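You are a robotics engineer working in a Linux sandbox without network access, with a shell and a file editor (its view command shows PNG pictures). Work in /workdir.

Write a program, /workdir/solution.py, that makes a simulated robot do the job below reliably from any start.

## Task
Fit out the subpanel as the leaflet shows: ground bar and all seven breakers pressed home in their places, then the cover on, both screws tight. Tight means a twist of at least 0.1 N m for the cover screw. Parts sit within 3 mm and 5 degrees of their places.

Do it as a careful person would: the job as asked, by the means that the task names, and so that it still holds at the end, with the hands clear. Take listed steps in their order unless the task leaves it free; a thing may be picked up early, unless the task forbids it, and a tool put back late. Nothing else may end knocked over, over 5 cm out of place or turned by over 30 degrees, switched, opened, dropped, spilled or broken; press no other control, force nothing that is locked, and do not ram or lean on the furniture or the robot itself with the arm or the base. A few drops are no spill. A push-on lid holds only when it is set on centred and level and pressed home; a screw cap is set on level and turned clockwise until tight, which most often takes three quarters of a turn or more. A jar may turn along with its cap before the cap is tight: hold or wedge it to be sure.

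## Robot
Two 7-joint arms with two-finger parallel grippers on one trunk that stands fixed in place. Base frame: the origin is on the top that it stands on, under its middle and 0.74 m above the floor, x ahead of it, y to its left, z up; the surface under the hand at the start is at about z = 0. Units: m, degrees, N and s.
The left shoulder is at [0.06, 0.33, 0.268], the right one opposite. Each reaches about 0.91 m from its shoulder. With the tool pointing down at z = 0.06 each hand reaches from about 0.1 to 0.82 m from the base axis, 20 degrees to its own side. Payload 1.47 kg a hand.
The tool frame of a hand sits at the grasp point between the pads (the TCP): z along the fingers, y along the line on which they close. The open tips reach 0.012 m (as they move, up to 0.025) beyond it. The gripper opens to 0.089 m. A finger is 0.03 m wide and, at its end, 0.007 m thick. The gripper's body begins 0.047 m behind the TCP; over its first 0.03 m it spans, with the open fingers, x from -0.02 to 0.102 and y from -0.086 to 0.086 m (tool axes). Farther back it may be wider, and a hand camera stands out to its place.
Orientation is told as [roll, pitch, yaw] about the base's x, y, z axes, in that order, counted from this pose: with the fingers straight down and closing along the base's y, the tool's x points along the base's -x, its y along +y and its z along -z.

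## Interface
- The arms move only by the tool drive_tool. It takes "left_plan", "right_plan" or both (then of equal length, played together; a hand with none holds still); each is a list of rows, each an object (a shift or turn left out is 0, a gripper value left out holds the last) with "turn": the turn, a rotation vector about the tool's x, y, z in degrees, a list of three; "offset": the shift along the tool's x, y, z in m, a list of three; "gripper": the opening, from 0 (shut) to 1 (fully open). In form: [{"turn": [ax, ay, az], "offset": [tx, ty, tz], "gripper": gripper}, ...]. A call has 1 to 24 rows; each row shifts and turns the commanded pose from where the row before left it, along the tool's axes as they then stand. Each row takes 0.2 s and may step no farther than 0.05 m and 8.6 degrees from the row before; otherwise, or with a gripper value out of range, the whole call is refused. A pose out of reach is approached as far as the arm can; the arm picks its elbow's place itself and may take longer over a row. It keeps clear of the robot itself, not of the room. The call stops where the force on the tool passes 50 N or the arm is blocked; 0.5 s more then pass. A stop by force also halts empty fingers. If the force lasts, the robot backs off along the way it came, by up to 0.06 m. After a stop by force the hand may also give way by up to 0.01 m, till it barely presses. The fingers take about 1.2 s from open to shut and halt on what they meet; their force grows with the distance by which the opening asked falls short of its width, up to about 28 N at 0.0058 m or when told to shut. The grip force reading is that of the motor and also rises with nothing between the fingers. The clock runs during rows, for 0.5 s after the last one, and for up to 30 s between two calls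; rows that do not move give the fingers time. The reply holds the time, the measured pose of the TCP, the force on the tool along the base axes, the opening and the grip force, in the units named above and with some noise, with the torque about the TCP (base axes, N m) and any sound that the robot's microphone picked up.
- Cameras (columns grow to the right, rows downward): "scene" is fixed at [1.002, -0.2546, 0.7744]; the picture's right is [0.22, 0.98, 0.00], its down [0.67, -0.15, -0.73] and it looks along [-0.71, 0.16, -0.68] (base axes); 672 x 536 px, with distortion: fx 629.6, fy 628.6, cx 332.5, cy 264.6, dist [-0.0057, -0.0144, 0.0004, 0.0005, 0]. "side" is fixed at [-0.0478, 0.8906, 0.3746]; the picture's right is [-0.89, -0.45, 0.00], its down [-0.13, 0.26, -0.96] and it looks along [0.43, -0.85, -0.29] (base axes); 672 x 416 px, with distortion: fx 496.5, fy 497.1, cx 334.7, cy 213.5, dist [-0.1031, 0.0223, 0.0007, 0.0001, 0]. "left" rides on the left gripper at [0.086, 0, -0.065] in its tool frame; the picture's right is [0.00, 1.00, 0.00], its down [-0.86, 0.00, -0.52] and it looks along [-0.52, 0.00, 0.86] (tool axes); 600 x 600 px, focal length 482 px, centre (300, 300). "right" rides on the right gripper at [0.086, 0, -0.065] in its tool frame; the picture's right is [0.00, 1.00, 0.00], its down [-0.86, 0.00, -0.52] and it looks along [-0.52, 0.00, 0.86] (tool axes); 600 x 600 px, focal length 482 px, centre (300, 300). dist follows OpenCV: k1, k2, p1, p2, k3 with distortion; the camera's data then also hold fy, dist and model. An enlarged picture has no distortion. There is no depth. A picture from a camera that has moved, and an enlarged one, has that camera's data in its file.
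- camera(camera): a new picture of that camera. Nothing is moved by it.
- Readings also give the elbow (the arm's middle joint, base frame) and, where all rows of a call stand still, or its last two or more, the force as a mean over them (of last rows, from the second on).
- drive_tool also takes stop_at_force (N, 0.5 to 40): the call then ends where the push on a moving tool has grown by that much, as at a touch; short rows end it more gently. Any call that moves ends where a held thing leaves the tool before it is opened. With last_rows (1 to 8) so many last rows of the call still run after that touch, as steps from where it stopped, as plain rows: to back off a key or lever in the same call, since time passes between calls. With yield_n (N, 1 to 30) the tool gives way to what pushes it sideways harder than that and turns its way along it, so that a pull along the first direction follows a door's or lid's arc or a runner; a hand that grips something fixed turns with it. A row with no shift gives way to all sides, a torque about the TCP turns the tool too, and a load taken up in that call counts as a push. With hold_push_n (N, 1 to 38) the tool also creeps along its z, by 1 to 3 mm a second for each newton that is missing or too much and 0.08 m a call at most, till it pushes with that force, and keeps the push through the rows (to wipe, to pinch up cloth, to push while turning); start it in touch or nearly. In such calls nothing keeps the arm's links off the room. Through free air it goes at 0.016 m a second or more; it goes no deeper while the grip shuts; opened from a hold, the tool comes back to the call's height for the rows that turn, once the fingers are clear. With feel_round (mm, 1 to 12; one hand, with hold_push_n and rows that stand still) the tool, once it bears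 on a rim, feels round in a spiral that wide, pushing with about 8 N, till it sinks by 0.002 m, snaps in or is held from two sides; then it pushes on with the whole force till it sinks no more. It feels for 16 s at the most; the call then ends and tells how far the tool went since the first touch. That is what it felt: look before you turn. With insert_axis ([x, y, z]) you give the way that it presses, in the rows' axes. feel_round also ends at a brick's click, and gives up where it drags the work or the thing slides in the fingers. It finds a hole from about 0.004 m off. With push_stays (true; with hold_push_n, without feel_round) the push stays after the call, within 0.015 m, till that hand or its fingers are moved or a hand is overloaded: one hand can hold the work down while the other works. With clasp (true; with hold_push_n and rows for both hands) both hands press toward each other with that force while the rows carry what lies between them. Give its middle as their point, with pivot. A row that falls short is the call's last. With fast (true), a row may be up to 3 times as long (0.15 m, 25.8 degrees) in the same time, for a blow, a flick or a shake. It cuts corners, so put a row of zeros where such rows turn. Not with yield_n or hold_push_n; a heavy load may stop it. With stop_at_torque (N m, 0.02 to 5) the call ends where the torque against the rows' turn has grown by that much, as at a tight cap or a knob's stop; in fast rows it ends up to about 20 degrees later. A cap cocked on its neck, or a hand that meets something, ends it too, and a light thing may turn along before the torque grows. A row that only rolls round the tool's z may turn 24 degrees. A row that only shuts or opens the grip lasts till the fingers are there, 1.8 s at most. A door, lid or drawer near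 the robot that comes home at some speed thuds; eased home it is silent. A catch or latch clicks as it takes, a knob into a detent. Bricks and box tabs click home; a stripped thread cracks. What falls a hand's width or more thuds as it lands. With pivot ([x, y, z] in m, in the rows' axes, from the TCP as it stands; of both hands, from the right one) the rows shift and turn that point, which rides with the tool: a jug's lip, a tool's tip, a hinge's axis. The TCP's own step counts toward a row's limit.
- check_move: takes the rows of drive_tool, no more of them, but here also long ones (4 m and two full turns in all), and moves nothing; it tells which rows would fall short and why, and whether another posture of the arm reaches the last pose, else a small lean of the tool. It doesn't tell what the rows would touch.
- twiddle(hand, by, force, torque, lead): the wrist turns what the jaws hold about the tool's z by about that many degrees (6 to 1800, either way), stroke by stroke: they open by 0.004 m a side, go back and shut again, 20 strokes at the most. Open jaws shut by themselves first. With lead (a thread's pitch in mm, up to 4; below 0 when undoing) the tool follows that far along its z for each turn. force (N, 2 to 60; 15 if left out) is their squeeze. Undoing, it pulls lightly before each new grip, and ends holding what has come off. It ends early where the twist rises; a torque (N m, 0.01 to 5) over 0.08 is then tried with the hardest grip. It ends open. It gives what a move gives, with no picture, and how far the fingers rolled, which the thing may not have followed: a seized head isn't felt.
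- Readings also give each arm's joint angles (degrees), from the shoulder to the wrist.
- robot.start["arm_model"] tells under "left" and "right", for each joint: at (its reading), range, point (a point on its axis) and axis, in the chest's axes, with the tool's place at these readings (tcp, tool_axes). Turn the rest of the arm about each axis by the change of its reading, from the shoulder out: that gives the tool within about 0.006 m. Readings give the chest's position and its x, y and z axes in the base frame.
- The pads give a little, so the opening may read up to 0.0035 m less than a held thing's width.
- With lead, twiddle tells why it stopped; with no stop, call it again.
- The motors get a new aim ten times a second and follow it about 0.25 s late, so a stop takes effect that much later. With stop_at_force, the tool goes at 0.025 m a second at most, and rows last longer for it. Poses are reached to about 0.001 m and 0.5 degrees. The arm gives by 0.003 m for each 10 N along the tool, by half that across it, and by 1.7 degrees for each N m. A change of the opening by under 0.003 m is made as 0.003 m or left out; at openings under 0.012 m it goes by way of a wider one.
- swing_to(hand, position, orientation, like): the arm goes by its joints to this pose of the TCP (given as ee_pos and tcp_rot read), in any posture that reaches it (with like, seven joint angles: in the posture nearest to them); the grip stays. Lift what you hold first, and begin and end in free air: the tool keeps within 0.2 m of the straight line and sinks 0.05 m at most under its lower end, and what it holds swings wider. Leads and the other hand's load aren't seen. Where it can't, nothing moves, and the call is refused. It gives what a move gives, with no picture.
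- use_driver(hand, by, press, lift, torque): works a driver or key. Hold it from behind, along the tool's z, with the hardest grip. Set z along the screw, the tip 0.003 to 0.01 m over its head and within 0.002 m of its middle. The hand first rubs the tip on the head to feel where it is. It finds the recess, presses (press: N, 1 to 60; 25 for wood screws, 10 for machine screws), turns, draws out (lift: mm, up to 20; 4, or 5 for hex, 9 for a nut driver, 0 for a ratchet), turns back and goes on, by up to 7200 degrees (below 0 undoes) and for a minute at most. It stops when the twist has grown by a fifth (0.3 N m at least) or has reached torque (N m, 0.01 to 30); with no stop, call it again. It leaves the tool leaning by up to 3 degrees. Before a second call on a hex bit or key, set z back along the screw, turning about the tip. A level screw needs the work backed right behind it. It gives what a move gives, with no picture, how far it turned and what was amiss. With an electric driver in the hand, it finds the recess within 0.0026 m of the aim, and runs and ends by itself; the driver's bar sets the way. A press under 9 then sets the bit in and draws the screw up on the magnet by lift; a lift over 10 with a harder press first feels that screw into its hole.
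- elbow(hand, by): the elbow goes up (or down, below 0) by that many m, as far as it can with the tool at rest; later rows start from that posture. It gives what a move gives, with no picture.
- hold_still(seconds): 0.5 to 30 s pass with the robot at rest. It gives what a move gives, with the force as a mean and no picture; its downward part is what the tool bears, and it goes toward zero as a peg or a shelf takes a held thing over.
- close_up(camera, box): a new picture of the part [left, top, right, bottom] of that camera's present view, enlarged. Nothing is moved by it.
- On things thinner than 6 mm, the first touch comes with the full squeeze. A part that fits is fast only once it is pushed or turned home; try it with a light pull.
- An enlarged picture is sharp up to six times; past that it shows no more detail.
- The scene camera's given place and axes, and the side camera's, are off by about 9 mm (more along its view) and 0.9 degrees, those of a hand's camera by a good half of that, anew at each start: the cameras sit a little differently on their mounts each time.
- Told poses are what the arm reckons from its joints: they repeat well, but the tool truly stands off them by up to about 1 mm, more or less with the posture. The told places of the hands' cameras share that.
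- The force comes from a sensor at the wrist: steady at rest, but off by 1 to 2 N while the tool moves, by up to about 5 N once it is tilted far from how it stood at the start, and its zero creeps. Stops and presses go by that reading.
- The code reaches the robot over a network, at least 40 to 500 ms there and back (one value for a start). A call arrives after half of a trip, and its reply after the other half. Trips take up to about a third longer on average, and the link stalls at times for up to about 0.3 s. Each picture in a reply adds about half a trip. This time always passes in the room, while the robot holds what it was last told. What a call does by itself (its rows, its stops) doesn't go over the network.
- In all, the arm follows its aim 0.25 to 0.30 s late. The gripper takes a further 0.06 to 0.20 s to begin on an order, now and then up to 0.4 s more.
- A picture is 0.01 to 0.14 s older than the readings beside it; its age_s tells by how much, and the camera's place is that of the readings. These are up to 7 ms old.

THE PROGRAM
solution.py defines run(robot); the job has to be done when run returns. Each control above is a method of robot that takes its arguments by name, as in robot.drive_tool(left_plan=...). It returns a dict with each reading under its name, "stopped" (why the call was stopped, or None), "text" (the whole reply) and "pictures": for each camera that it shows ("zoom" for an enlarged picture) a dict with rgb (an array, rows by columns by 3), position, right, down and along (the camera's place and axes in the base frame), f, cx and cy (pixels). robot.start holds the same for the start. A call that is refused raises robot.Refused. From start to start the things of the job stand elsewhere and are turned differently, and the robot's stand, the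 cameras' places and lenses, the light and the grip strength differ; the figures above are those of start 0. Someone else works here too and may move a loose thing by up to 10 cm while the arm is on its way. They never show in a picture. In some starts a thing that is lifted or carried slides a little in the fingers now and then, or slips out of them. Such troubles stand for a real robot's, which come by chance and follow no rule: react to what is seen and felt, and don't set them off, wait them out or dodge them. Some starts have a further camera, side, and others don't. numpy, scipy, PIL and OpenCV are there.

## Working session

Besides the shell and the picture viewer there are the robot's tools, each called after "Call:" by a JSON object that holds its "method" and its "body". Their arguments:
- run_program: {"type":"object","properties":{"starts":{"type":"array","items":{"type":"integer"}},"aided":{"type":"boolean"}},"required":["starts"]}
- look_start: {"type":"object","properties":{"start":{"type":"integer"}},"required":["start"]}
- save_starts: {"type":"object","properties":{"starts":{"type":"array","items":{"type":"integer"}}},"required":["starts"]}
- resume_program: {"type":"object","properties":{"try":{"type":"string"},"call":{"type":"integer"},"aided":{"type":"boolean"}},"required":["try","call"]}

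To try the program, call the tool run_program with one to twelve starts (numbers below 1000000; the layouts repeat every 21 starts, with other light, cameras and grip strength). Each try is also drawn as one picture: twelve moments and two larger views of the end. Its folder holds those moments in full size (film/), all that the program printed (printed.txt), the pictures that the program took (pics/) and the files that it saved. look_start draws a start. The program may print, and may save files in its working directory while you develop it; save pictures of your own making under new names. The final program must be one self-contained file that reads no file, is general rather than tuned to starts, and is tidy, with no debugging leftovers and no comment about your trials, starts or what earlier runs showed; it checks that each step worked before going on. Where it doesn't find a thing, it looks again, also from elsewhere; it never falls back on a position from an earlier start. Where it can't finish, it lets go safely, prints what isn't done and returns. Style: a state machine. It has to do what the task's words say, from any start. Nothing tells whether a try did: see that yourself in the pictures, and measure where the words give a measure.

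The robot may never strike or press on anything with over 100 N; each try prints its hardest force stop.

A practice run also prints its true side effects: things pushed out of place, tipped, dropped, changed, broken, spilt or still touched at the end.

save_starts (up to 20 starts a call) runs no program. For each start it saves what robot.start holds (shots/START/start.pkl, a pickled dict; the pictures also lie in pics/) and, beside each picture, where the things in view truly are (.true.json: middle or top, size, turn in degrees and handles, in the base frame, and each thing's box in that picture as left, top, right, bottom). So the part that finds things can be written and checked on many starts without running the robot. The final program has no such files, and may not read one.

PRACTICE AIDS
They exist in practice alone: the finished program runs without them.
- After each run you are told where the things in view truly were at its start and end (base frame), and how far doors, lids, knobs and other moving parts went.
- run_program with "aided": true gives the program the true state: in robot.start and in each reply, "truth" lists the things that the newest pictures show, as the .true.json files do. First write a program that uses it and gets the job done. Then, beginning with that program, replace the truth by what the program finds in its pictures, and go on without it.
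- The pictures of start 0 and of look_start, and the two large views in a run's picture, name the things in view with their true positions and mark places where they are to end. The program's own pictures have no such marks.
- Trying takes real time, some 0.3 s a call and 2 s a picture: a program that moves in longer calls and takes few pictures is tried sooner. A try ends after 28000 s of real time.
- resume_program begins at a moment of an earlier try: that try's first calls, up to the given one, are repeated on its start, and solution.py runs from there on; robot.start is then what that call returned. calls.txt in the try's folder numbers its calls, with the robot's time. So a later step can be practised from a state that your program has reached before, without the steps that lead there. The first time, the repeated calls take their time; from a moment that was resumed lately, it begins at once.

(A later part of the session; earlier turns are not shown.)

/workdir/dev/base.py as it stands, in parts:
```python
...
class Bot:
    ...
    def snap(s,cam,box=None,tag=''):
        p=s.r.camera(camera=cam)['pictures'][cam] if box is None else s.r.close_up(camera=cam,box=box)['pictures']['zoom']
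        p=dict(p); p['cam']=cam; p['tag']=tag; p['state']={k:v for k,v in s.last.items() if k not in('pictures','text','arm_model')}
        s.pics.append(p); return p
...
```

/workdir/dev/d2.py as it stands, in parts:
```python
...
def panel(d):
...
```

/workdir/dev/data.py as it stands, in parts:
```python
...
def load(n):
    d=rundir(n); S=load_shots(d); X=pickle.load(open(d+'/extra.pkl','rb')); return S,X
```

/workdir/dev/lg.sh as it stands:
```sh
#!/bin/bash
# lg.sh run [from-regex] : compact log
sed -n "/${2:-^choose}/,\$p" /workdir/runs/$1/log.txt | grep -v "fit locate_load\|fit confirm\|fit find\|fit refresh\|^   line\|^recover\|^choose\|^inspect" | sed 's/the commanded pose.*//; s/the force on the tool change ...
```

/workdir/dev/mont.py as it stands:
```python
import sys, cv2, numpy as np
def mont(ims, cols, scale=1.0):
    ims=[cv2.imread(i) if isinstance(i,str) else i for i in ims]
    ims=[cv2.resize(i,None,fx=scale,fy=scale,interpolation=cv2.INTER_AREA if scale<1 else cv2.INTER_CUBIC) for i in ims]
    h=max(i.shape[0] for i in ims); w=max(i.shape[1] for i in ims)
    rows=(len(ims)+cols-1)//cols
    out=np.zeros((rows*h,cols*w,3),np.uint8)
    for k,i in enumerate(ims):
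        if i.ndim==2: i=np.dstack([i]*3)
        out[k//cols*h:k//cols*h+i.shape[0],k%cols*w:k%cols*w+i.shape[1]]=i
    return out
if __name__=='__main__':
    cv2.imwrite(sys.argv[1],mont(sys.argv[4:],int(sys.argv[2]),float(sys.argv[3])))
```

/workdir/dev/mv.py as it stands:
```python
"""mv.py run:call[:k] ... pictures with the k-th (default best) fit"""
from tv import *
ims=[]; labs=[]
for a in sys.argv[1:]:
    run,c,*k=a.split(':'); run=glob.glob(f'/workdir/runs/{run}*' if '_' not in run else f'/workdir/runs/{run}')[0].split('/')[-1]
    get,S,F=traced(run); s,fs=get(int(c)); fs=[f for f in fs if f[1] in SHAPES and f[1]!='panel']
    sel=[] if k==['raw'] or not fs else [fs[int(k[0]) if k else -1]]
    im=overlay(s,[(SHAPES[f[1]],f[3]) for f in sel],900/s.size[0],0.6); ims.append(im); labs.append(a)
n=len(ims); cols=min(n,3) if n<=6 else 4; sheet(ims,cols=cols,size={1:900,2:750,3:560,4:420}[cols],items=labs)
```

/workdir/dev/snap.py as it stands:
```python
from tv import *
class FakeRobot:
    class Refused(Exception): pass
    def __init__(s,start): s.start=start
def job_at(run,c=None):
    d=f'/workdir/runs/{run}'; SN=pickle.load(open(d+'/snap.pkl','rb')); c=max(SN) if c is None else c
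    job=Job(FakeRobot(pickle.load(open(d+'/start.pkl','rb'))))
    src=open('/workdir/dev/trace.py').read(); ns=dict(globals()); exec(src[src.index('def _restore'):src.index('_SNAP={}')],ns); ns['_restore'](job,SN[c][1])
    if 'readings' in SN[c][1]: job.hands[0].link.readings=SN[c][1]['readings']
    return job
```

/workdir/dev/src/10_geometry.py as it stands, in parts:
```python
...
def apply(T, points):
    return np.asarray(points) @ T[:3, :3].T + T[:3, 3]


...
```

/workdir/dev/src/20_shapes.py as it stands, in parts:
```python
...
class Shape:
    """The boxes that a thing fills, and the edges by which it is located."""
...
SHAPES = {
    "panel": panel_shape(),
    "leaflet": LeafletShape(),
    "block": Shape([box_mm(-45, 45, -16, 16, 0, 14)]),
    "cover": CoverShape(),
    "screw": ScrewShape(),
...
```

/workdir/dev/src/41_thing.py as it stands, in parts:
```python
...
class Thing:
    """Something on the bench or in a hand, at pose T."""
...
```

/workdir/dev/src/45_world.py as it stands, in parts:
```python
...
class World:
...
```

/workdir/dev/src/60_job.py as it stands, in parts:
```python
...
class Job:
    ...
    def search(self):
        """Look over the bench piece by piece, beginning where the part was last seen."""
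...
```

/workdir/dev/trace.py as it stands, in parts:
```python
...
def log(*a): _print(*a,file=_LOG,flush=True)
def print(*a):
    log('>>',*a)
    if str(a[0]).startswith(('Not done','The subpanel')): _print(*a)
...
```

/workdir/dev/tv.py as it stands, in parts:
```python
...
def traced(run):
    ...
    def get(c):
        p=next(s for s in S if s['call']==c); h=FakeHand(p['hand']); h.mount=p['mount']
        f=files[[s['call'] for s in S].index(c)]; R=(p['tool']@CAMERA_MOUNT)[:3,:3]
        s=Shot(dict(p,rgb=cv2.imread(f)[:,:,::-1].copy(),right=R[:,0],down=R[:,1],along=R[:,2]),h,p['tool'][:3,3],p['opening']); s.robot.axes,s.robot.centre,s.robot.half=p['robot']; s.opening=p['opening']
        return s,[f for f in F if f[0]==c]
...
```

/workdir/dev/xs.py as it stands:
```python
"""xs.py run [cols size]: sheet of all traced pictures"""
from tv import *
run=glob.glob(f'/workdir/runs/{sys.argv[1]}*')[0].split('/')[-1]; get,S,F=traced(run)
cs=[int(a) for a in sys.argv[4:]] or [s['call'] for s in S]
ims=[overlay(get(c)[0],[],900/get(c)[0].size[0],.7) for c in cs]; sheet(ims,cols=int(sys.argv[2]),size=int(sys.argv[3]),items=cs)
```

View /workdir/runs/042_start88/film.png

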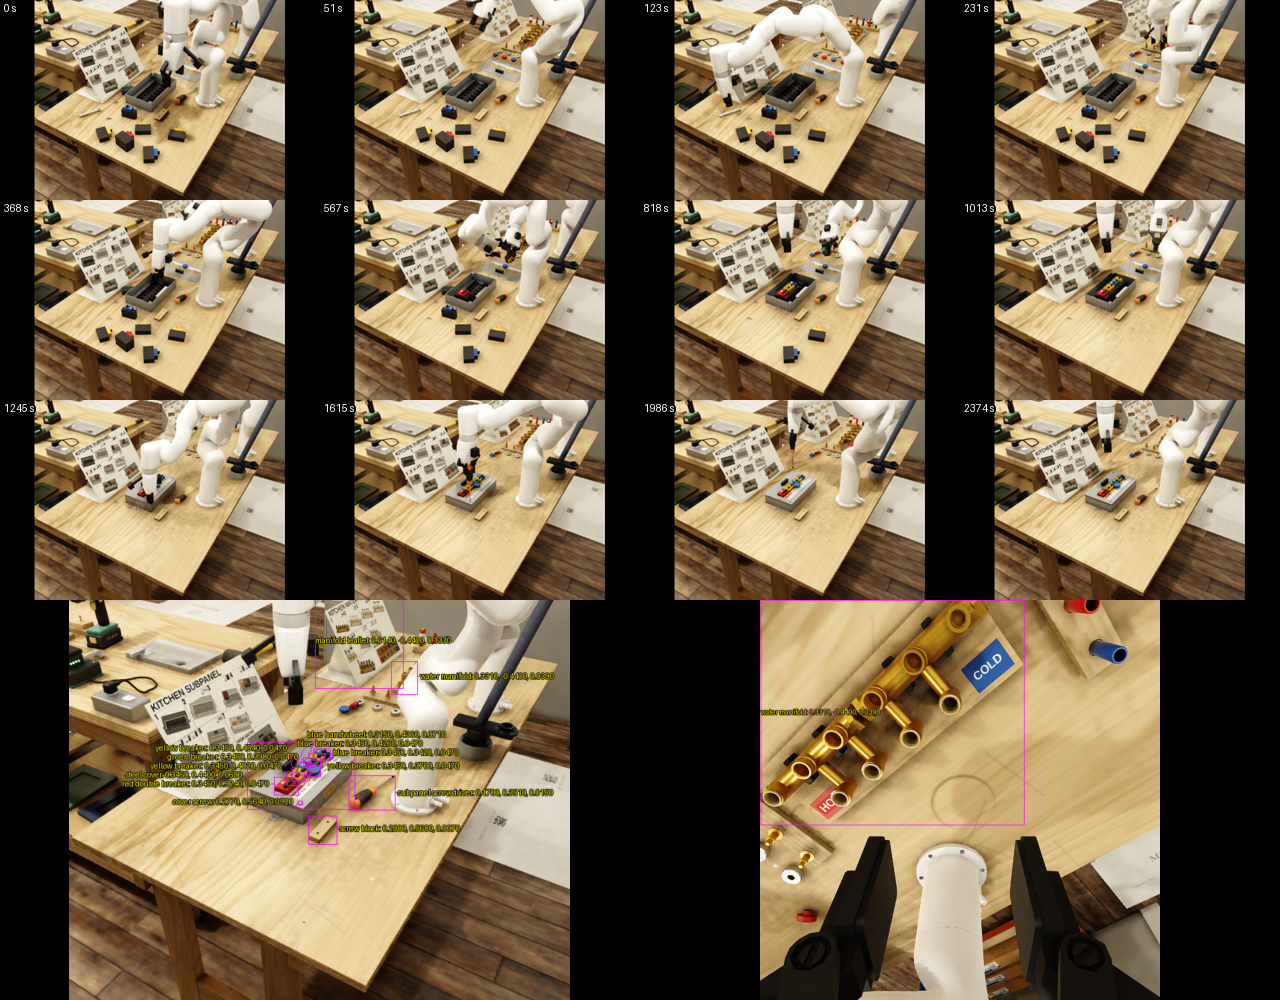

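```bash
cd /workdir; dev/lg.sh 042_start88 "^regrip call 1137" | grep -v "^   feel\|fit \|REFUSED\|check_move\|swing off\|^wind_back\|^stroke\|stop_at_force" | cut -c1-250 | head -40; grep -n "heard" runs/042_start88/log.txt | tail -4 | cut -c1-400; sed -n '1145,1165p' runs/042_start88/calls.txt | cut -c1-260
```

```text
regrip call 1137 t 2241
   locate_load left by left d[ 0.9 -0.4  0.3] a0.7 trust 0.0
   locate_load left by left d[ 0.3  0.2 -0.5] a0.3 trust 0.0
   close_on right driver 32.8/32.0 at [310.4 225.2 388.6] lean 49 G [  8.6  -0.  139.5] r[ 180.   -86.4 -180. ] F[ 0.1 -4.   0.3]
regrip call 1149 t 2262
   locate_load right by left d[ 0.3 -0.7  0.3] a0.8 trust 0.0
   close_on left driver 32.0/32.0 at [370.2 212.2 276.9] lean 87 G [-20.1   3.2 188.7] r[180. -58.  -9.] F[ 0.2 -1.2 -0.9]
regrip call 1159 t 2282
   locate_load left by left d[ 9.  -0.3  9.9] a10.4 trust 0.0
carry call 1160 t 2282
   [1161] swing_to left {} ['stopped (left hand): the held thing left the tool; 
>> Setback: the left arm was stopped on its way: stopped (left hand): the held thing left the tool; 
search call 1161 t 2285
   polish driver pics[1167, 1169, 1171] ok [0.62, 0.72, 1.89] at [372.1 158.4  11.3] tilt 87
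examine call 1171 t 2304
   polish driver pics[1173, 1175, 1177] ok [0.83, 0.67, 3.0] at [370.9 157.7  11.7] tilt 86
pick call 1178 t 2319
   close_on left driver 32.0/32.0 at [455.2 160.7  36.9] lean 30 G [-20.1   3.2 188.7] r[180. -58.  -9.] F[ 0.8 -0.6 -0.2]
regrip call 1186 t 2345
   locate_load left by left d[-0.5  0.8 -0.6] a0.7 trust 0.0
carry call 1187 t 2345
   locate_load left by left d[ 6.4 -0.   8.7] a7.4 trust 0.0
put_back call 1193 t 2357
   locate_load left by left d[-1.6  0.3 -1.3] a1.5 trust 0.0
check_driver call 1198 t 2364
tick_off call 1201 t 2370
>> Done: screwdriver back in its place.
finish call 1201 t 2370
>> The subpanel is fitted out.
396:   [356] drive_tool left {'hold_push_n': 30.0} ['heard: snap'] F [-14.6, -1.6, 29.1] z 0.0818 o 0.04
452:   [407] drive_tool left {'hold_push_n': 30.0} ['heard: snap'] F [-15.5, -0.3, 29.9] z 0.0818 o 0.04
516:   [458] drive_tool left {'hold_push_n': 30.0} ['heard: snap'] F [-16.1, -1.5, 30.8] z 0.0824 o 0.0396
574:   [512] drive_tool left {'hold_push_n': 30.0} ['heard: snap'] F [-13.3, 1.9, 26.5] z 0.0814 o 0.04
1145 2256.6 s drive_tool
1146 2257.8 s drive_tool
1147 2259.4 s drive_tool
1148 2260.7 s drive_tool
1149 2261.9 s drive_tool
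1150 2263.5 s drive_tool
1151 2265.6 s swing_to
1152 2267.4 s swing_to
1153 2271.6 s swing_to
1154 2271.9 s camera
1155 2273.2 s drive_tool
1156 2277.0 s drive_tool
1157 2278.9 s drive_tool
1158 2280.4 s drive_tool
1159 2281.8 s drive_tool
1160 2282.1 s camera
1161 2284.7 s swing_to
1162 2287.8 s drive_tool
1163 2289.2 s swing_to
1164 2291.9 s swing_to
1165 2294.6 s swing_to
```

```bash
cd /workdir/dev; python xs.py 042_start88 3 520 723 1069 1083 2>&1 | tail -3
```

```text
  File "/workdir/dev/tv.py", line 7, in get
    p=next(s for s in S if s['call']==c); h=FakeHand(p['hand']); h.mount=p['mount']
StopIteration
```

View /workdir/v/a.png

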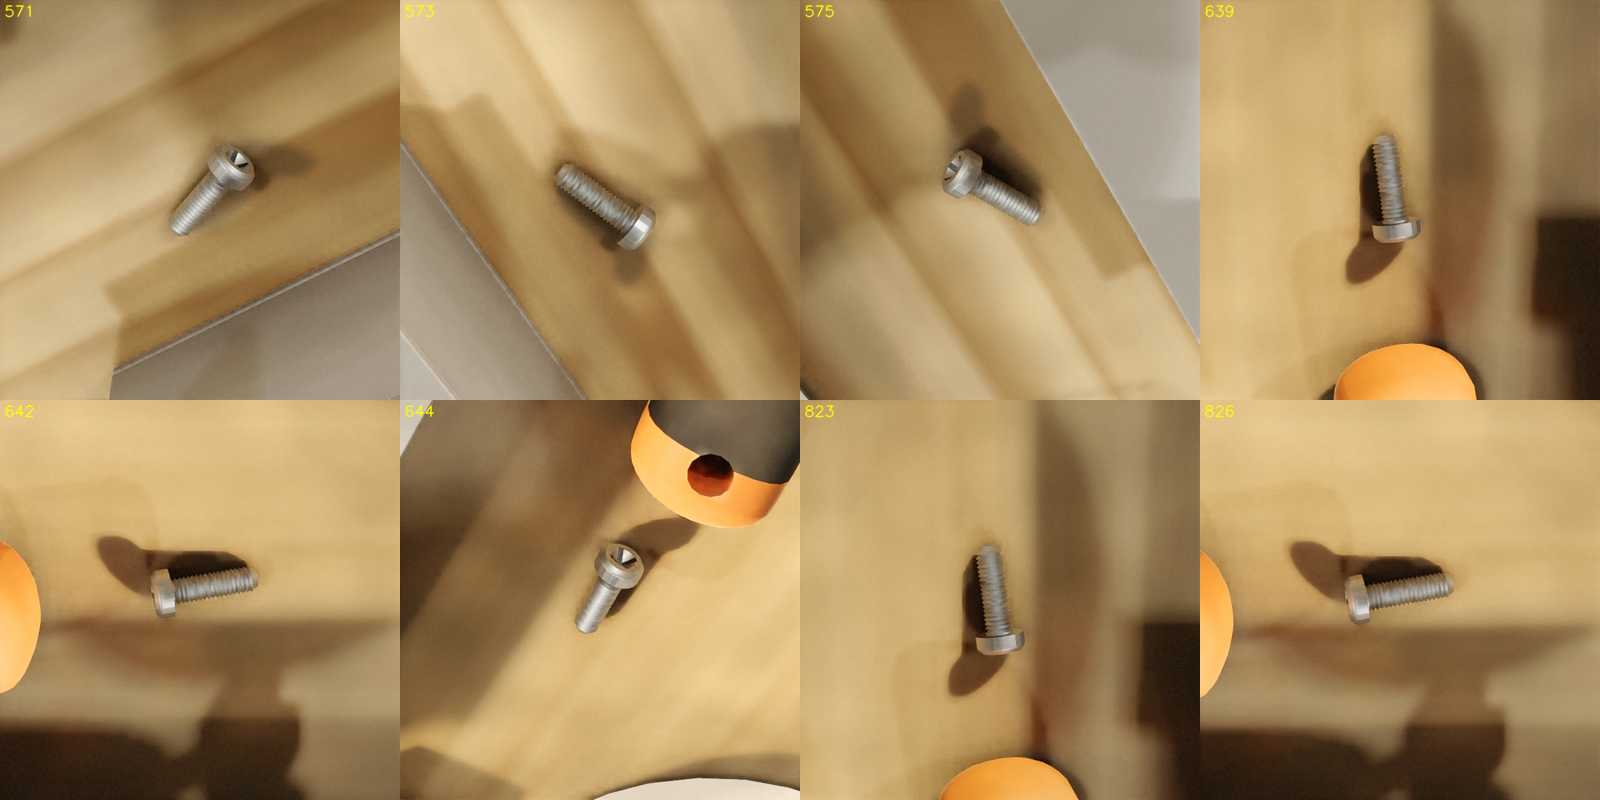

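```bash
cd /workdir/dev; python mv.py 042_start88:724 042_start88:1070 042_start88:1160 042_start88:1187 042_start88:1167:raw 042_start88:1169:raw 2>&1 | tail -3; grep "fit locate_load" ../runs/042_start88/log.txt | grep "pic724 \|pic1070 \|pic1160 " | cut -c1-120; ls ../runs/042_start88/film
```

```text
   fit locate_load driver pic724 share 0.51 d[0.7 0.3 0.2] a0.3
   fit locate_load driver pic724 share 0.50 d[-0.7  0.5  0.6] a0.9
   fit locate_load driver pic724 share 0.54 d[-0.3  3.   6.5] a2.0
   fit locate_load driver pic724 share 0.45 d[-0.1 -1.4  2.9] a0.3
   fit locate_load driver pic724 share 0.50 d[ 1.8  4.7 -2.1] a0.3
   fit locate_load driver pic724 share 0.56 d[ 0.3 -1.6 -1.6] a1.7
   fit locate_load driver pic724 share 0.56 d[-0.2 -1.8 -0.6] a2.8
   fit locate_load driver pic724 share 0.52 d[-0.9 -0.7  1.9] a1.1
   fit locate_load driver pic724 share 0.18 d[-0.7  0.4  3.1] a0.5
   fit locate_load driver pic1070 share 0.55 d[-0.6  0.9  0.4] a0.7
   fit locate_load driver pic1070 share 0.62 d[1.7 2.4 5.3] a0.8
   fit locate_load driver pic1070 share 0.62 d[2.3 7.2 6.6] a0.8
   fit locate_load driver pic1070 share 0.62 d[-0.4  4.1  1.2] a0.8
   fit locate_load driver pic1070 share 0.58 d[ 0.1 -1.5  2.2] a0.7
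   fit locate_load driver pic1070 share 0.59 d[-2.6 -4.7 -3.3] a0.7
   fit locate_load driver pic1070 share 0.40 d[ 0.7  1.3 -0.6] a0.6
   fit locate_load driver pic1070 share 0.52 d[ 0.2  1.6 -0.4] a0.5
   fit locate_load driver pic1070 share 0.35 d[ 0.7 -6.4  4.7] a5.7
   fit locate_load driver pic1160 share 0.54 d[ 0.7 -0.6 -0.1] a0.7
   fit locate_load driver pic1160 share 0.64 d[3.8 1.2 4.1] a0.6
   fit locate_load driver pic1160 share 0.65 d[5.7 5.8 4.3] a0.6
   fit locate_load driver pic1160 share 0.64 d[ 1.7  2.4 -0.3] a0.6
   fit locate_load driver pic1160 share 0.57 d[ 0.6 -3.2  1.3] a0.7
   fit locate_load driver pic1160 share 0.65 d[ 1.8 -3.3  3.8] a0.6
   fit locate_load driver pic1160 share 0.33 d[-0.7  2.5 -3.8] a1.9
   fit locate_load driver pic1160 share 0.67 d[0.6 0.1 0.3] a0.4
   fit locate_load driver pic1160 share 0.26 d[2.5 1.9 3.7] a0.8
00_0s.png
01_51s.png
02_123s.png
03_231s.png
04_368s.png
05_567s.png
06_818s.png
07_1013s.png
08_1245s.png
09_1615s.png
10_1986s.png
11_2374s.png
```

View /workdir/v/a.png

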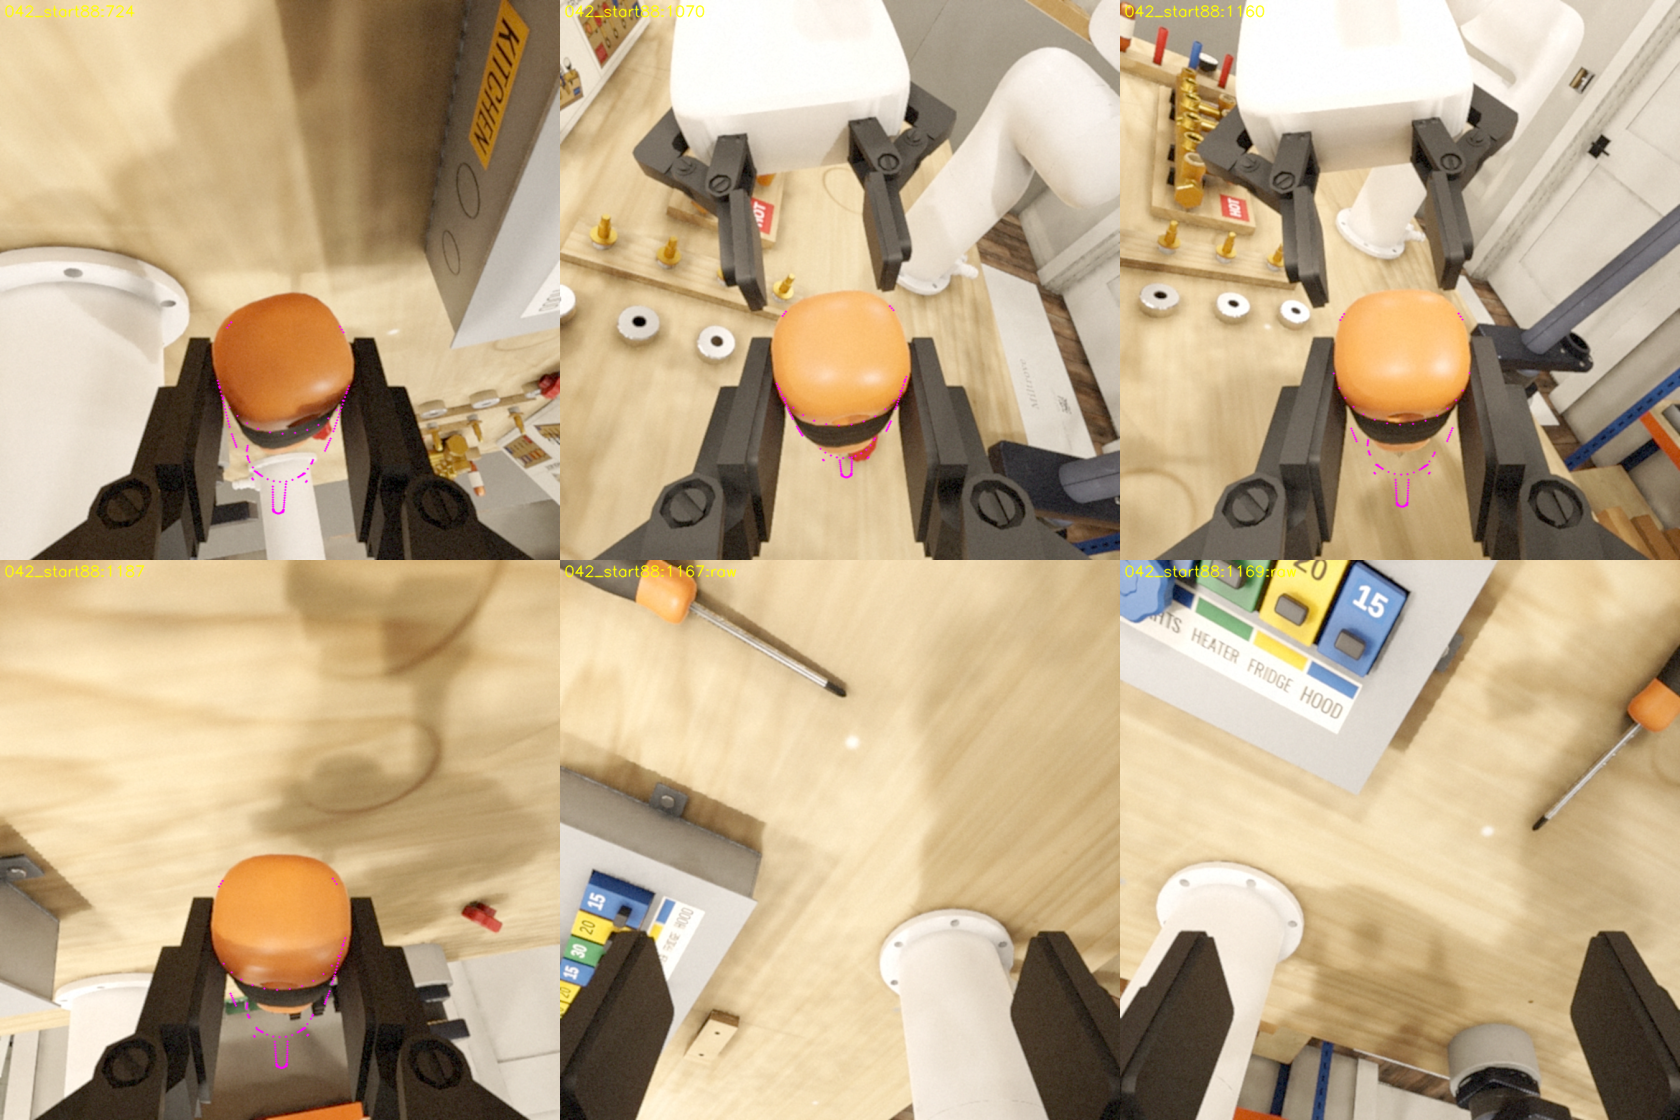

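```bash
cd /workdir/dev; python mv.py 042_start91:626 042_start91:654:raw 042_start91:639:raw 042_start93:1072 042_start93:1083 042_start93:1128 042_start88:559:raw 042_start100:615 2>&1 | tail -3
```

```text
(no output)
```

View /workdir/v/a.png

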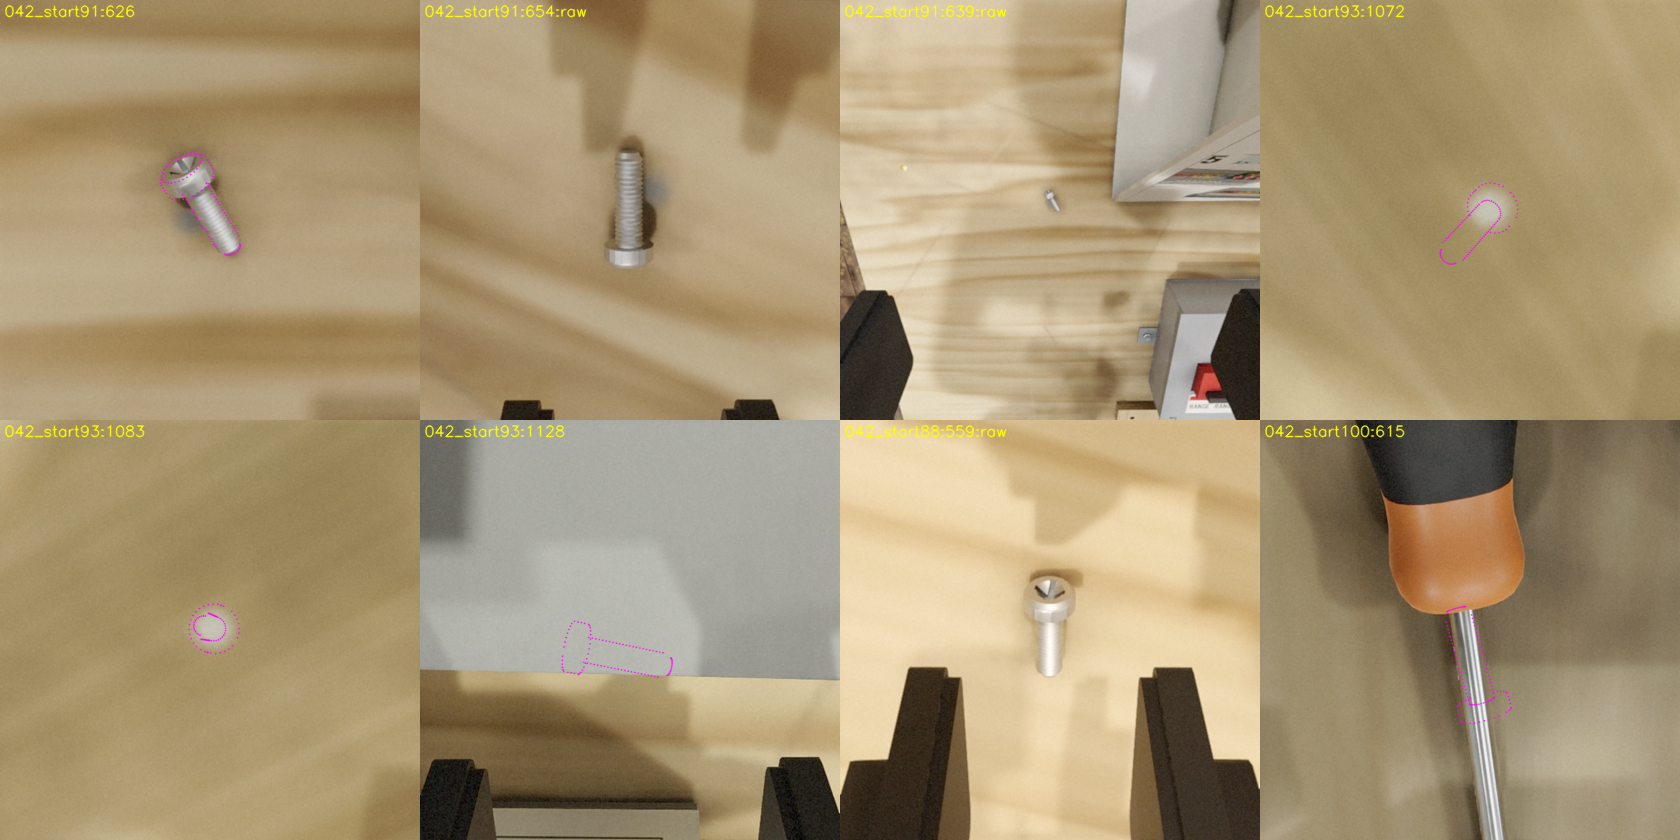

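```bash
cd /workdir/dev; sed -n 1,110p src/40_shot.py
```

```text
# ------------------------------------------------------------------------------------------------
# Pictures, and the fitting of known shapes to their edges
# ------------------------------------------------------------------------------------------------

def blurred(image, sigma):
    return cv2.GaussianBlur(image, (0, 0), sigma)


class Shot:
    """One picture of a hand camera, with the pose of the hand that took it."""

    def __init__(self, picture, hand, tcp, opening, arms=()):
        told = Rotation.from_matrix(np.array([picture["right"], picture["down"], picture["along"]]).T)
        self.hand = hand
        self.tool = pose(told.as_matrix() @ CAMERA_MOUNT[:3, :3].T, tcp)
        self.rgb = np.asarray(picture["rgb"])
        self.focal = float(picture["f"])
        self.centre = np.array([picture["cx"], picture["cy"]], float)
        self.size = np.array(self.rgb.shape[1::-1])
        margin = np.array([[-1.5 * MM], [1.5 * MM]])
        self.robot = Solids([(self.tool, finger_boxes(opening)[:6] + margin), *arms])

    def soft(self):
        return blurred(np.sqrt(self.rgb.astype(np.float32) + 4), 0.8)

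    def level(self):
        return np.log(blurred(self.rgb.astype(np.float32), 1.0) + 10)

    @property
    def bright(self):
        return self.level[..., 1].copy()

    def cool(self):
        """Blue over red: high on grey things and low on wood, in light and in shade alike."""
        return self.level[..., 2] - self.level[..., 0]

    def inky(self):
        """High on dark plastic. Shade makes wood darker but also warmer, which cancels here."""
        return 2 * self.cool - self.bright

    @property
    def camera(self):
        return self.tool @ self.hand.mount

    def project(self, points):
        camera = self.camera
        local = (np.asarray(points) - camera[:3, 3]) @ camera[:3, :3]
        return local[..., :2] / np.maximum(local[..., 2:], 1e-3) * self.focal + self.centre

    def rays(self, pixels):
        flat = (np.asarray(pixels, float) - self.centre) / self.focal
        return np.concatenate([flat, np.ones_like(flat[..., :1])], -1) @ self.camera[:3, :3].T

    def on_level(self, pixels, height):
        """Where the rays through these pixels meet the level plane at this height."""
        eye, rays = self.camera[:3, 3], self.rays(pixels)
        return eye + rays * ((height - eye[2]) / np.minimum(rays[..., 2:], -0.02))

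    def at(self, image, points):
        """The values of one of this picture's images at points in space."""
        return sample(image, self.project(points)[None])[0]

    def inside(self, pixels, border=0.0):
        return ((pixels > border) & (pixels < self.size - border)).all(-1)

    def sees(self, points, blockers=None, border=4.0):
        eye = self.camera[:3, 3]
        seen = self.inside(self.project(points), border) & ~self.robot.hide(points, eye)
        return seen if blockers is None else seen & ~blockers.hide(points, eye)


def sample(image, pixels):
    """Bilinear samples of an image at an array of pixel positions (rows by columns by 2)."""
    grid = (pixels - 0.5).astype(np.float32)
    return cv2.remap(image, grid[..., 0], grid[..., 1], cv2.INTER_LINEAR, borderMode=cv2.BORDER_REPLICATE)


class Edges:
    """The picture edges found near the visible marks of a shape at pose T.

    For each mark: `point` in the base frame, `miss` in pixels, and `slope`, by which the miss
    shrinks when the point moves.
    """

    def __init__(self, shot, shape, T, radius, blockers):
        marks = shape.marks_from(apply(inverse(T), shot.camera[:3, 3]))
        points = apply(T, marks[:, :3])
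        seen = shot.sees(points, blockers, radius + 2)
        points, marks = points[seen], marks[seen]
        self.visible = len(points)
        self.point, self.slope, self.miss = np.zeros((0, 3)), np.zeros((0, 3)), np.zeros(0)
        if not self.visible:
            return
        pixel = shot.project(points)
        moves = np.stack([(shot.project(points + 1e-5 * axis) - pixel) / 1e-5 for axis in np.eye(3)], -1)
        along = np.einsum("nij,nj->ni", moves, marks[:, 3:6] @ T[:3, :3].T)
        along /= np.maximum(np.linalg.norm(along, axis=1, keepdims=True), 1e-9)
        across = along[:, ::-1] * (-1, 1)
        slope = np.einsum("ni,nij->nj", across, moves)
        sign = np.sign(np.einsum("ni,ni->n", slope, marks[:, 6:9] @ T[:3, :3].T))

        steps = np.arange(-radius - 1.0, radius + 1.01, 0.5)
        line = pixel[:, None] + steps[None, :, None] * across[:, None]
        profile = sum(sample(shot.soft, line + side * along[:, None]) for side in (-2, -1, 0, 1, 2)) / 5
        change = profile[:, 2:] - profile[:, :-2]
        strength = np.linalg.norm(change, axis=2) * (sign[:, None] * change.sum(2) >= 0)
```

```bash
cd /workdir/dev; ls -d ../runs/* | tr '\n' ' ' | sed 's/\.\.\/runs\///g' | cut -c1-1500; du -sh ../runs; df -h /workdir | tail -1; cat tv.py; python - <<'E'
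import json,glob
for n in range(21):
    seen={}
    for f in glob.glob(f'/workdir/shots/{n}/pics/*.true.json'):
        d=json.load(open(f)); d=d if isinstance(d,list) else d.get('things',d)
        for t in d:
            if 'screw' in t['name'] and 'block' not in t['name']: seen[(t['name'][-6:],tuple(round(x*1000) for x in (t.get('centre') or t.get('middle'))[:2]))]=t.get('yaw',t.get('turn'))
    print(n,seen)
E
```

```text
003_start0 004_start0 005_start0 006_start0 007_start14 008_start3 009_start3 010_start3 015_start0 015_start1 015_start10 015_start11 015_start2 015_start3 015_start4 015_start5 015_start6 015_start7 015_start8 015_start9 016_start12 016_start13 016_start14 016_start15 016_start16 016_start17 016_start18 016_start19 016_start20 017_start0 018_start0 019_start0 019_start1 019_start6 020_start3 021_start0 021_start1 021_start6 022_start0 022_start1 022_start6 023_start0 023_start1 023_start6 024_start0 024_start1 024_start10 024_start14 024_start20 024_start4 025_start0 026_start1 026_start20 026_start24 026_start25 026_start27 026_start31 026_start35 026_start4 026_start40 027_start21 027_start22 027_start23 027_start25 027_start29 027_start31 027_start32 027_start38 028_start21 029_start21 029_start22 029_start23 029_start25 029_start29 029_start31 029_start32 029_start38 030_start21 031_start21 032_start21 033_start21 034_start21 035_start21 036_start21 037_start21 038_start21 039_start21 040_start25 041_start63 041_start64 041_start65 041_start68 041_start72 041_start73 041_start76 041_start79 041_start82 042_start100 042_start84 042_start87 042_start88 042_start90 042_start91 042_start93 042_start94 
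6.6G	../runs
/dev/vda        252G  8.3G   73G  11% /
"""tv.py run call [call..] : traced pictures with their fits"""
from lib import *
def traced(run):
    d=f'/workdir/runs/{run}'; S,F,tr=pickle.load(open(d+'/trace.pkl','rb')); out={}
    files=sorted(glob.glob(d+'/pics/*.png'),key=lambda f:int(os.path.basename(f).split('_')[0]))[-len(S):]
    def get(c):
        p=next(s for s in S if s['call']==c); h=FakeHand(p['hand']); h.mount=p['mount']
        f=files[[s['call'] for s in S].index(c)]; R=(p['tool']@CAMERA_MOUNT)[:3,:3]
        s=Shot(dict(p,rgb=cv2.imread(f)[:,:,::-1].copy(),right=R[:,0],down=R[:,1],along=R[:,2]),h,p['tool'][:3,3],p['opening']); s.robot.axes,s.robot.centre,s.robot.half=p['robot']; s.opening=p['opening']
        return s,[f for f in F if f[0]==c]
    return get,S,F
if __name__=='__main__':
    get,S,F=traced(sys.argv[1]); ims=[]; cs=[int(a) for a in sys.argv[2:] if a.isdigit()]; full='full' in sys.argv
    for c in cs:
        s,fs=get(c); fs={f[1]:f for f in fs[::-1]}.values()
        sc=1200/s.size[0]; im=overlay(s,[] if 'raw' in sys.argv else [(SHAPES.get(k,SHAPES['panel']),T2) for _,k,T,T2,w in fs],sc,0.7)
        main=[f for f in fs if f[1]!='panel+' and f[1]!='panel']
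        if main and not full:
            u=s.project(apply(main[0][3],corners_of(SHAPES[main[0][1]].bounds)))*sc; m=(u.min(0)+u.max(0))/2; r=int(min(max(np.ptp(u,axis=0).max()*.62,150),600)); m=np.clip(m,r,1200-r).astype(int); im=im[m[1]-r:m[1]+r,m[0]-r:m[0]+r]
        ims.append(im)
    n=len(cs); cols=min(n,3) if n<=6 else 4; sheet(ims,cols=cols,size={1:900,2:750,3:600,4:450}[cols],items=cs)
0 {(' screw', (475, 36)): -5.0, (' screw', (261, 107)): 39.0, ('driver', (215, -126)): -76.0}
1 {(' screw', (288, 419)): -39.0, (' screw', (304, 57)): 167.0, ('driver', (206, 143)): -60.0}
2 {(' screw', (526, 674)): 19.0, (' screw', (138, 437)): 122.0}
3 {(' screw', (21, 77)): 174.0, (' screw', (390, 209)): 33.0, ('driver', (215, -102)): -96.0}
4 {(' screw', (417, 723)): 139.0, (' screw', (475, 602)): 1.0}
5 {(' screw', (346, 821)): 16.0}
6 {(' screw', (311, 523)): -9.0, (' screw', (157, 623)): -152.0}
7 {(' screw', (522, 200)): -93.0, (' screw', (120, 16)): -168.0, ('driver', (218, -115)): -94.0}
8 {(' screw', (130, 625)): -97.0, (' screw', (398, 524)): 123.0}
9 {(' screw', (138, 207)): 135.0, (' screw', (455, 446)): 1.0}
10 {(' screw', (136, 108)): -101.0, (' screw', (368, 362)): 119.0, ('driver', (220, -46)): -87.0}
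11 {(' screw', (477, 40)): -94.0, (' screw', (128, 165)): 0.0, ('driver', (223, -119)): -89.0}
12 {(' screw', (487, 44)): -177.0, (' screw', (349, 133)): 113.0}
13 {(' screw', (98, 37)): 177.0, (' screw', (241, 68)): 144.0, ('driver', (195, -36)): -90.0}
14 {(' screw', (279, 282)): -164.0, (' screw', (233, 216)): -173.0, ('driver', (215, -147)): -84.0}
15 {(' screw', (322, 782)): 41.0}
16 {(' screw', (408, 330)): 175.0, (' screw', (145, 238)): 159.0, ('driver', (159, 99)): -83.0}
17 {(' screw', (236, 611)): 115.0, (' screw', (62, 636)): 104.0}
18 {(' screw', (194, 652)): -29.0, (' screw', (146, 570)): 28.0}
19 {(' screw', (432, 318)): -1.0, (' screw', (167, 550)): 48.0, ('driver', (178, 99)): -102.0}
20 {(' screw', (212, 538)): 83.0, (' screw', (241, 489)): 159.0}
```

```bash
cd /workdir/dev; cat lib.py | head -40; cat > z1.py <<'E'
"""collect screw hunt cases -> cases.pkl"""
from snap import *
import re
TRUE={0:[(475,36),(261,107)],1:[(288,419),(304,57)],2:[(526,674),(138,437)],3:[(21,77),(390,209)],4:[(417,723),(475,602)],5:[(346,821)],6:[(311,523),(157,623)],7:[(522,200),(120,16)],8:[(130,625),(398,524)],9:[(138,207),(455,446)],10:[(136,108),(368,362)],11:[(477,40),(128,165)],13:[(98,37),(241,68)],16:[(408,330),(145,238)],17:[(236,611),(62,636)],19:[(432,318),(167,550)]}
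def world_of(d):
    W=World([np.array((.06,.33,.268)),np.array((.06,-.33,.268))]); W.panel=Thing('panel',d['panel'][0]); W.panel.shape=Shape(d['panel'][1],[d['panel'][2]]); W.leaflet=Thing('leaflet',d['leaflet']); return W
def cases(runs):
    for d in runs:
        run=d.split('/')[-1]
        if not os.path.exists(d+'/snap.pkl'): continue
        SN=pickle.load(open(d+'/snap.pkl','rb')); get,S,F=traced(run); seen={}
        H=[f for f in F if f[4]=='hunt' and f[1]=='screw']; L=[l for l in open(d+'/log.txt') if l.startswith('   polish screw')]
        for f,l in zip(H,L):
            cs=eval(re.search(r'pics(\[.*?\])',l)[1]); c=max(k for k in SN if k<cs[0])
            if run.endswith('100') and cs[0]>900: break
            if run.endswith('72') and cs[0]>700: break
            m=apply(f[3],SHAPES['screw'].middle)
            if tuple(cs) in seen and np.linalg.norm(seen[tuple(cs)]-m)<.004: continue
            seen[tuple(cs)]=m
            yield dict(run=run,cs=cs,state=SN[c][0],snap={k:SN[c][1][k] for k in('panel','leaflet')},T=f[3],ok=' ok ' in l,rating=eval(re.search(r'(?:ok|NONE) (\[.*?\])',l)[1]))
if __name__=='__main__':
    C=list(cases(sorted(glob.glob('/workdir/runs/029*')+glob.glob('/workdir/runs/04[12]*')))); pickle.dump(C,open('cases.pkl','wb')); print(len(C))
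    import collections; print(collections.Counter(c['state'] for c in C))
E
python z1.py
```

```text
"""dev loader: execs the source parts into one namespace"""
import glob,os,sys,pickle
sys.path.insert(0,'/workdir/dev')
for _f in sorted(glob.glob('/workdir/dev/src/*.py')):
    exec(compile(open(_f).read(),_f,'exec'))
from mont import mont
LEAFLET_LEAN=29.8
np.set_printoptions(suppress=True,linewidth=200,precision=2)
class FakeHand:
    def __init__(s,name): s.name=name; s.mount=CAMERA_MOUNT.copy()
def overlay(shot,items,scale=1.5,gamma=0.8,crop=None):
    im=cv2.resize((255*(shot.rgb[:,:,::-1]/255.)**gamma).astype(np.uint8),None,fx=scale,fy=scale,interpolation=cv2.INTER_CUBIC)
    for k,(shape,T) in enumerate(items):
        X=apply(T,shape.marks_from(apply(inverse(T),shot.camera[:3,3]))[:,:3]); ok=shot.sees(X,Solids([(T,shape.boxes)]),0)
        for u in shot.project(X[ok]): cv2.circle(im,tuple((u*scale*16-8).astype(int).tolist()),18,[(255,0,255),(255,255,0),(0,0,255)][k%3],-1,cv2.LINE_AA,4)
    return im
def wire(im,shot,T,boxes,scale=1.5,col=(0,255,0)):
    for b in boxes:
        u=shot.project(apply(T,corners_of(b)))*scale
        for i,j in itertools.combinations(range(8),2):
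            if i^j in(1,2,4): cv2.line(im,tuple(u[i].astype(int).tolist()),tuple(u[j].astype(int).tolist()),col,1,cv2.LINE_AA)
    return im
def pstr(T): return f"{T[:3,3]*1000} rpy{Rotation.from_matrix(T[:3,:3]).as_euler('xyz',degrees=True)}"
def view_pose(target,dist,yaw,tilt=0):
    C=shift(*target)@turn('z',yaw)@turn('y',31.05-tilt)@DOWN@pose(CAMERA_MOUNT[:3,:3])@shift(z=-dist)
    return C@inverse(CAMERA_MOUNT)
def best_q(h,T):
    out=[]
    for sw in(0,.5,-.5,1,-1,1.5,-1.5):
        q,ok=h.arm.solve(T[None],h.arm.seeds(T[None],sw))
        if ok[0]: out.append((h.arm.strain(q)[0]+0.02*np.abs(q[0]-h.q).sum(),q[0]))
    c,q=min(out,key=lambda a:a[0],default=(np.inf,None)); return q if np.isfinite(c) else None
def go(h,T):
    q=best_q(h,T)
    if q is None: print('NO POSTURE',pstr(T)); return False
    try: s=h.swing(q)
    except Setback as e: print(e); return False
    if s or np.abs(h.q-q).max()>0.3: print(h.name,'go',s,'dq',np.degrees(h.q-q),'q',np.degrees(h.q).round(0))
    return True
def brief(h,r,tag=''):
290
Counter({'examine': 125, 'pick': 84, 'search': 81})
```

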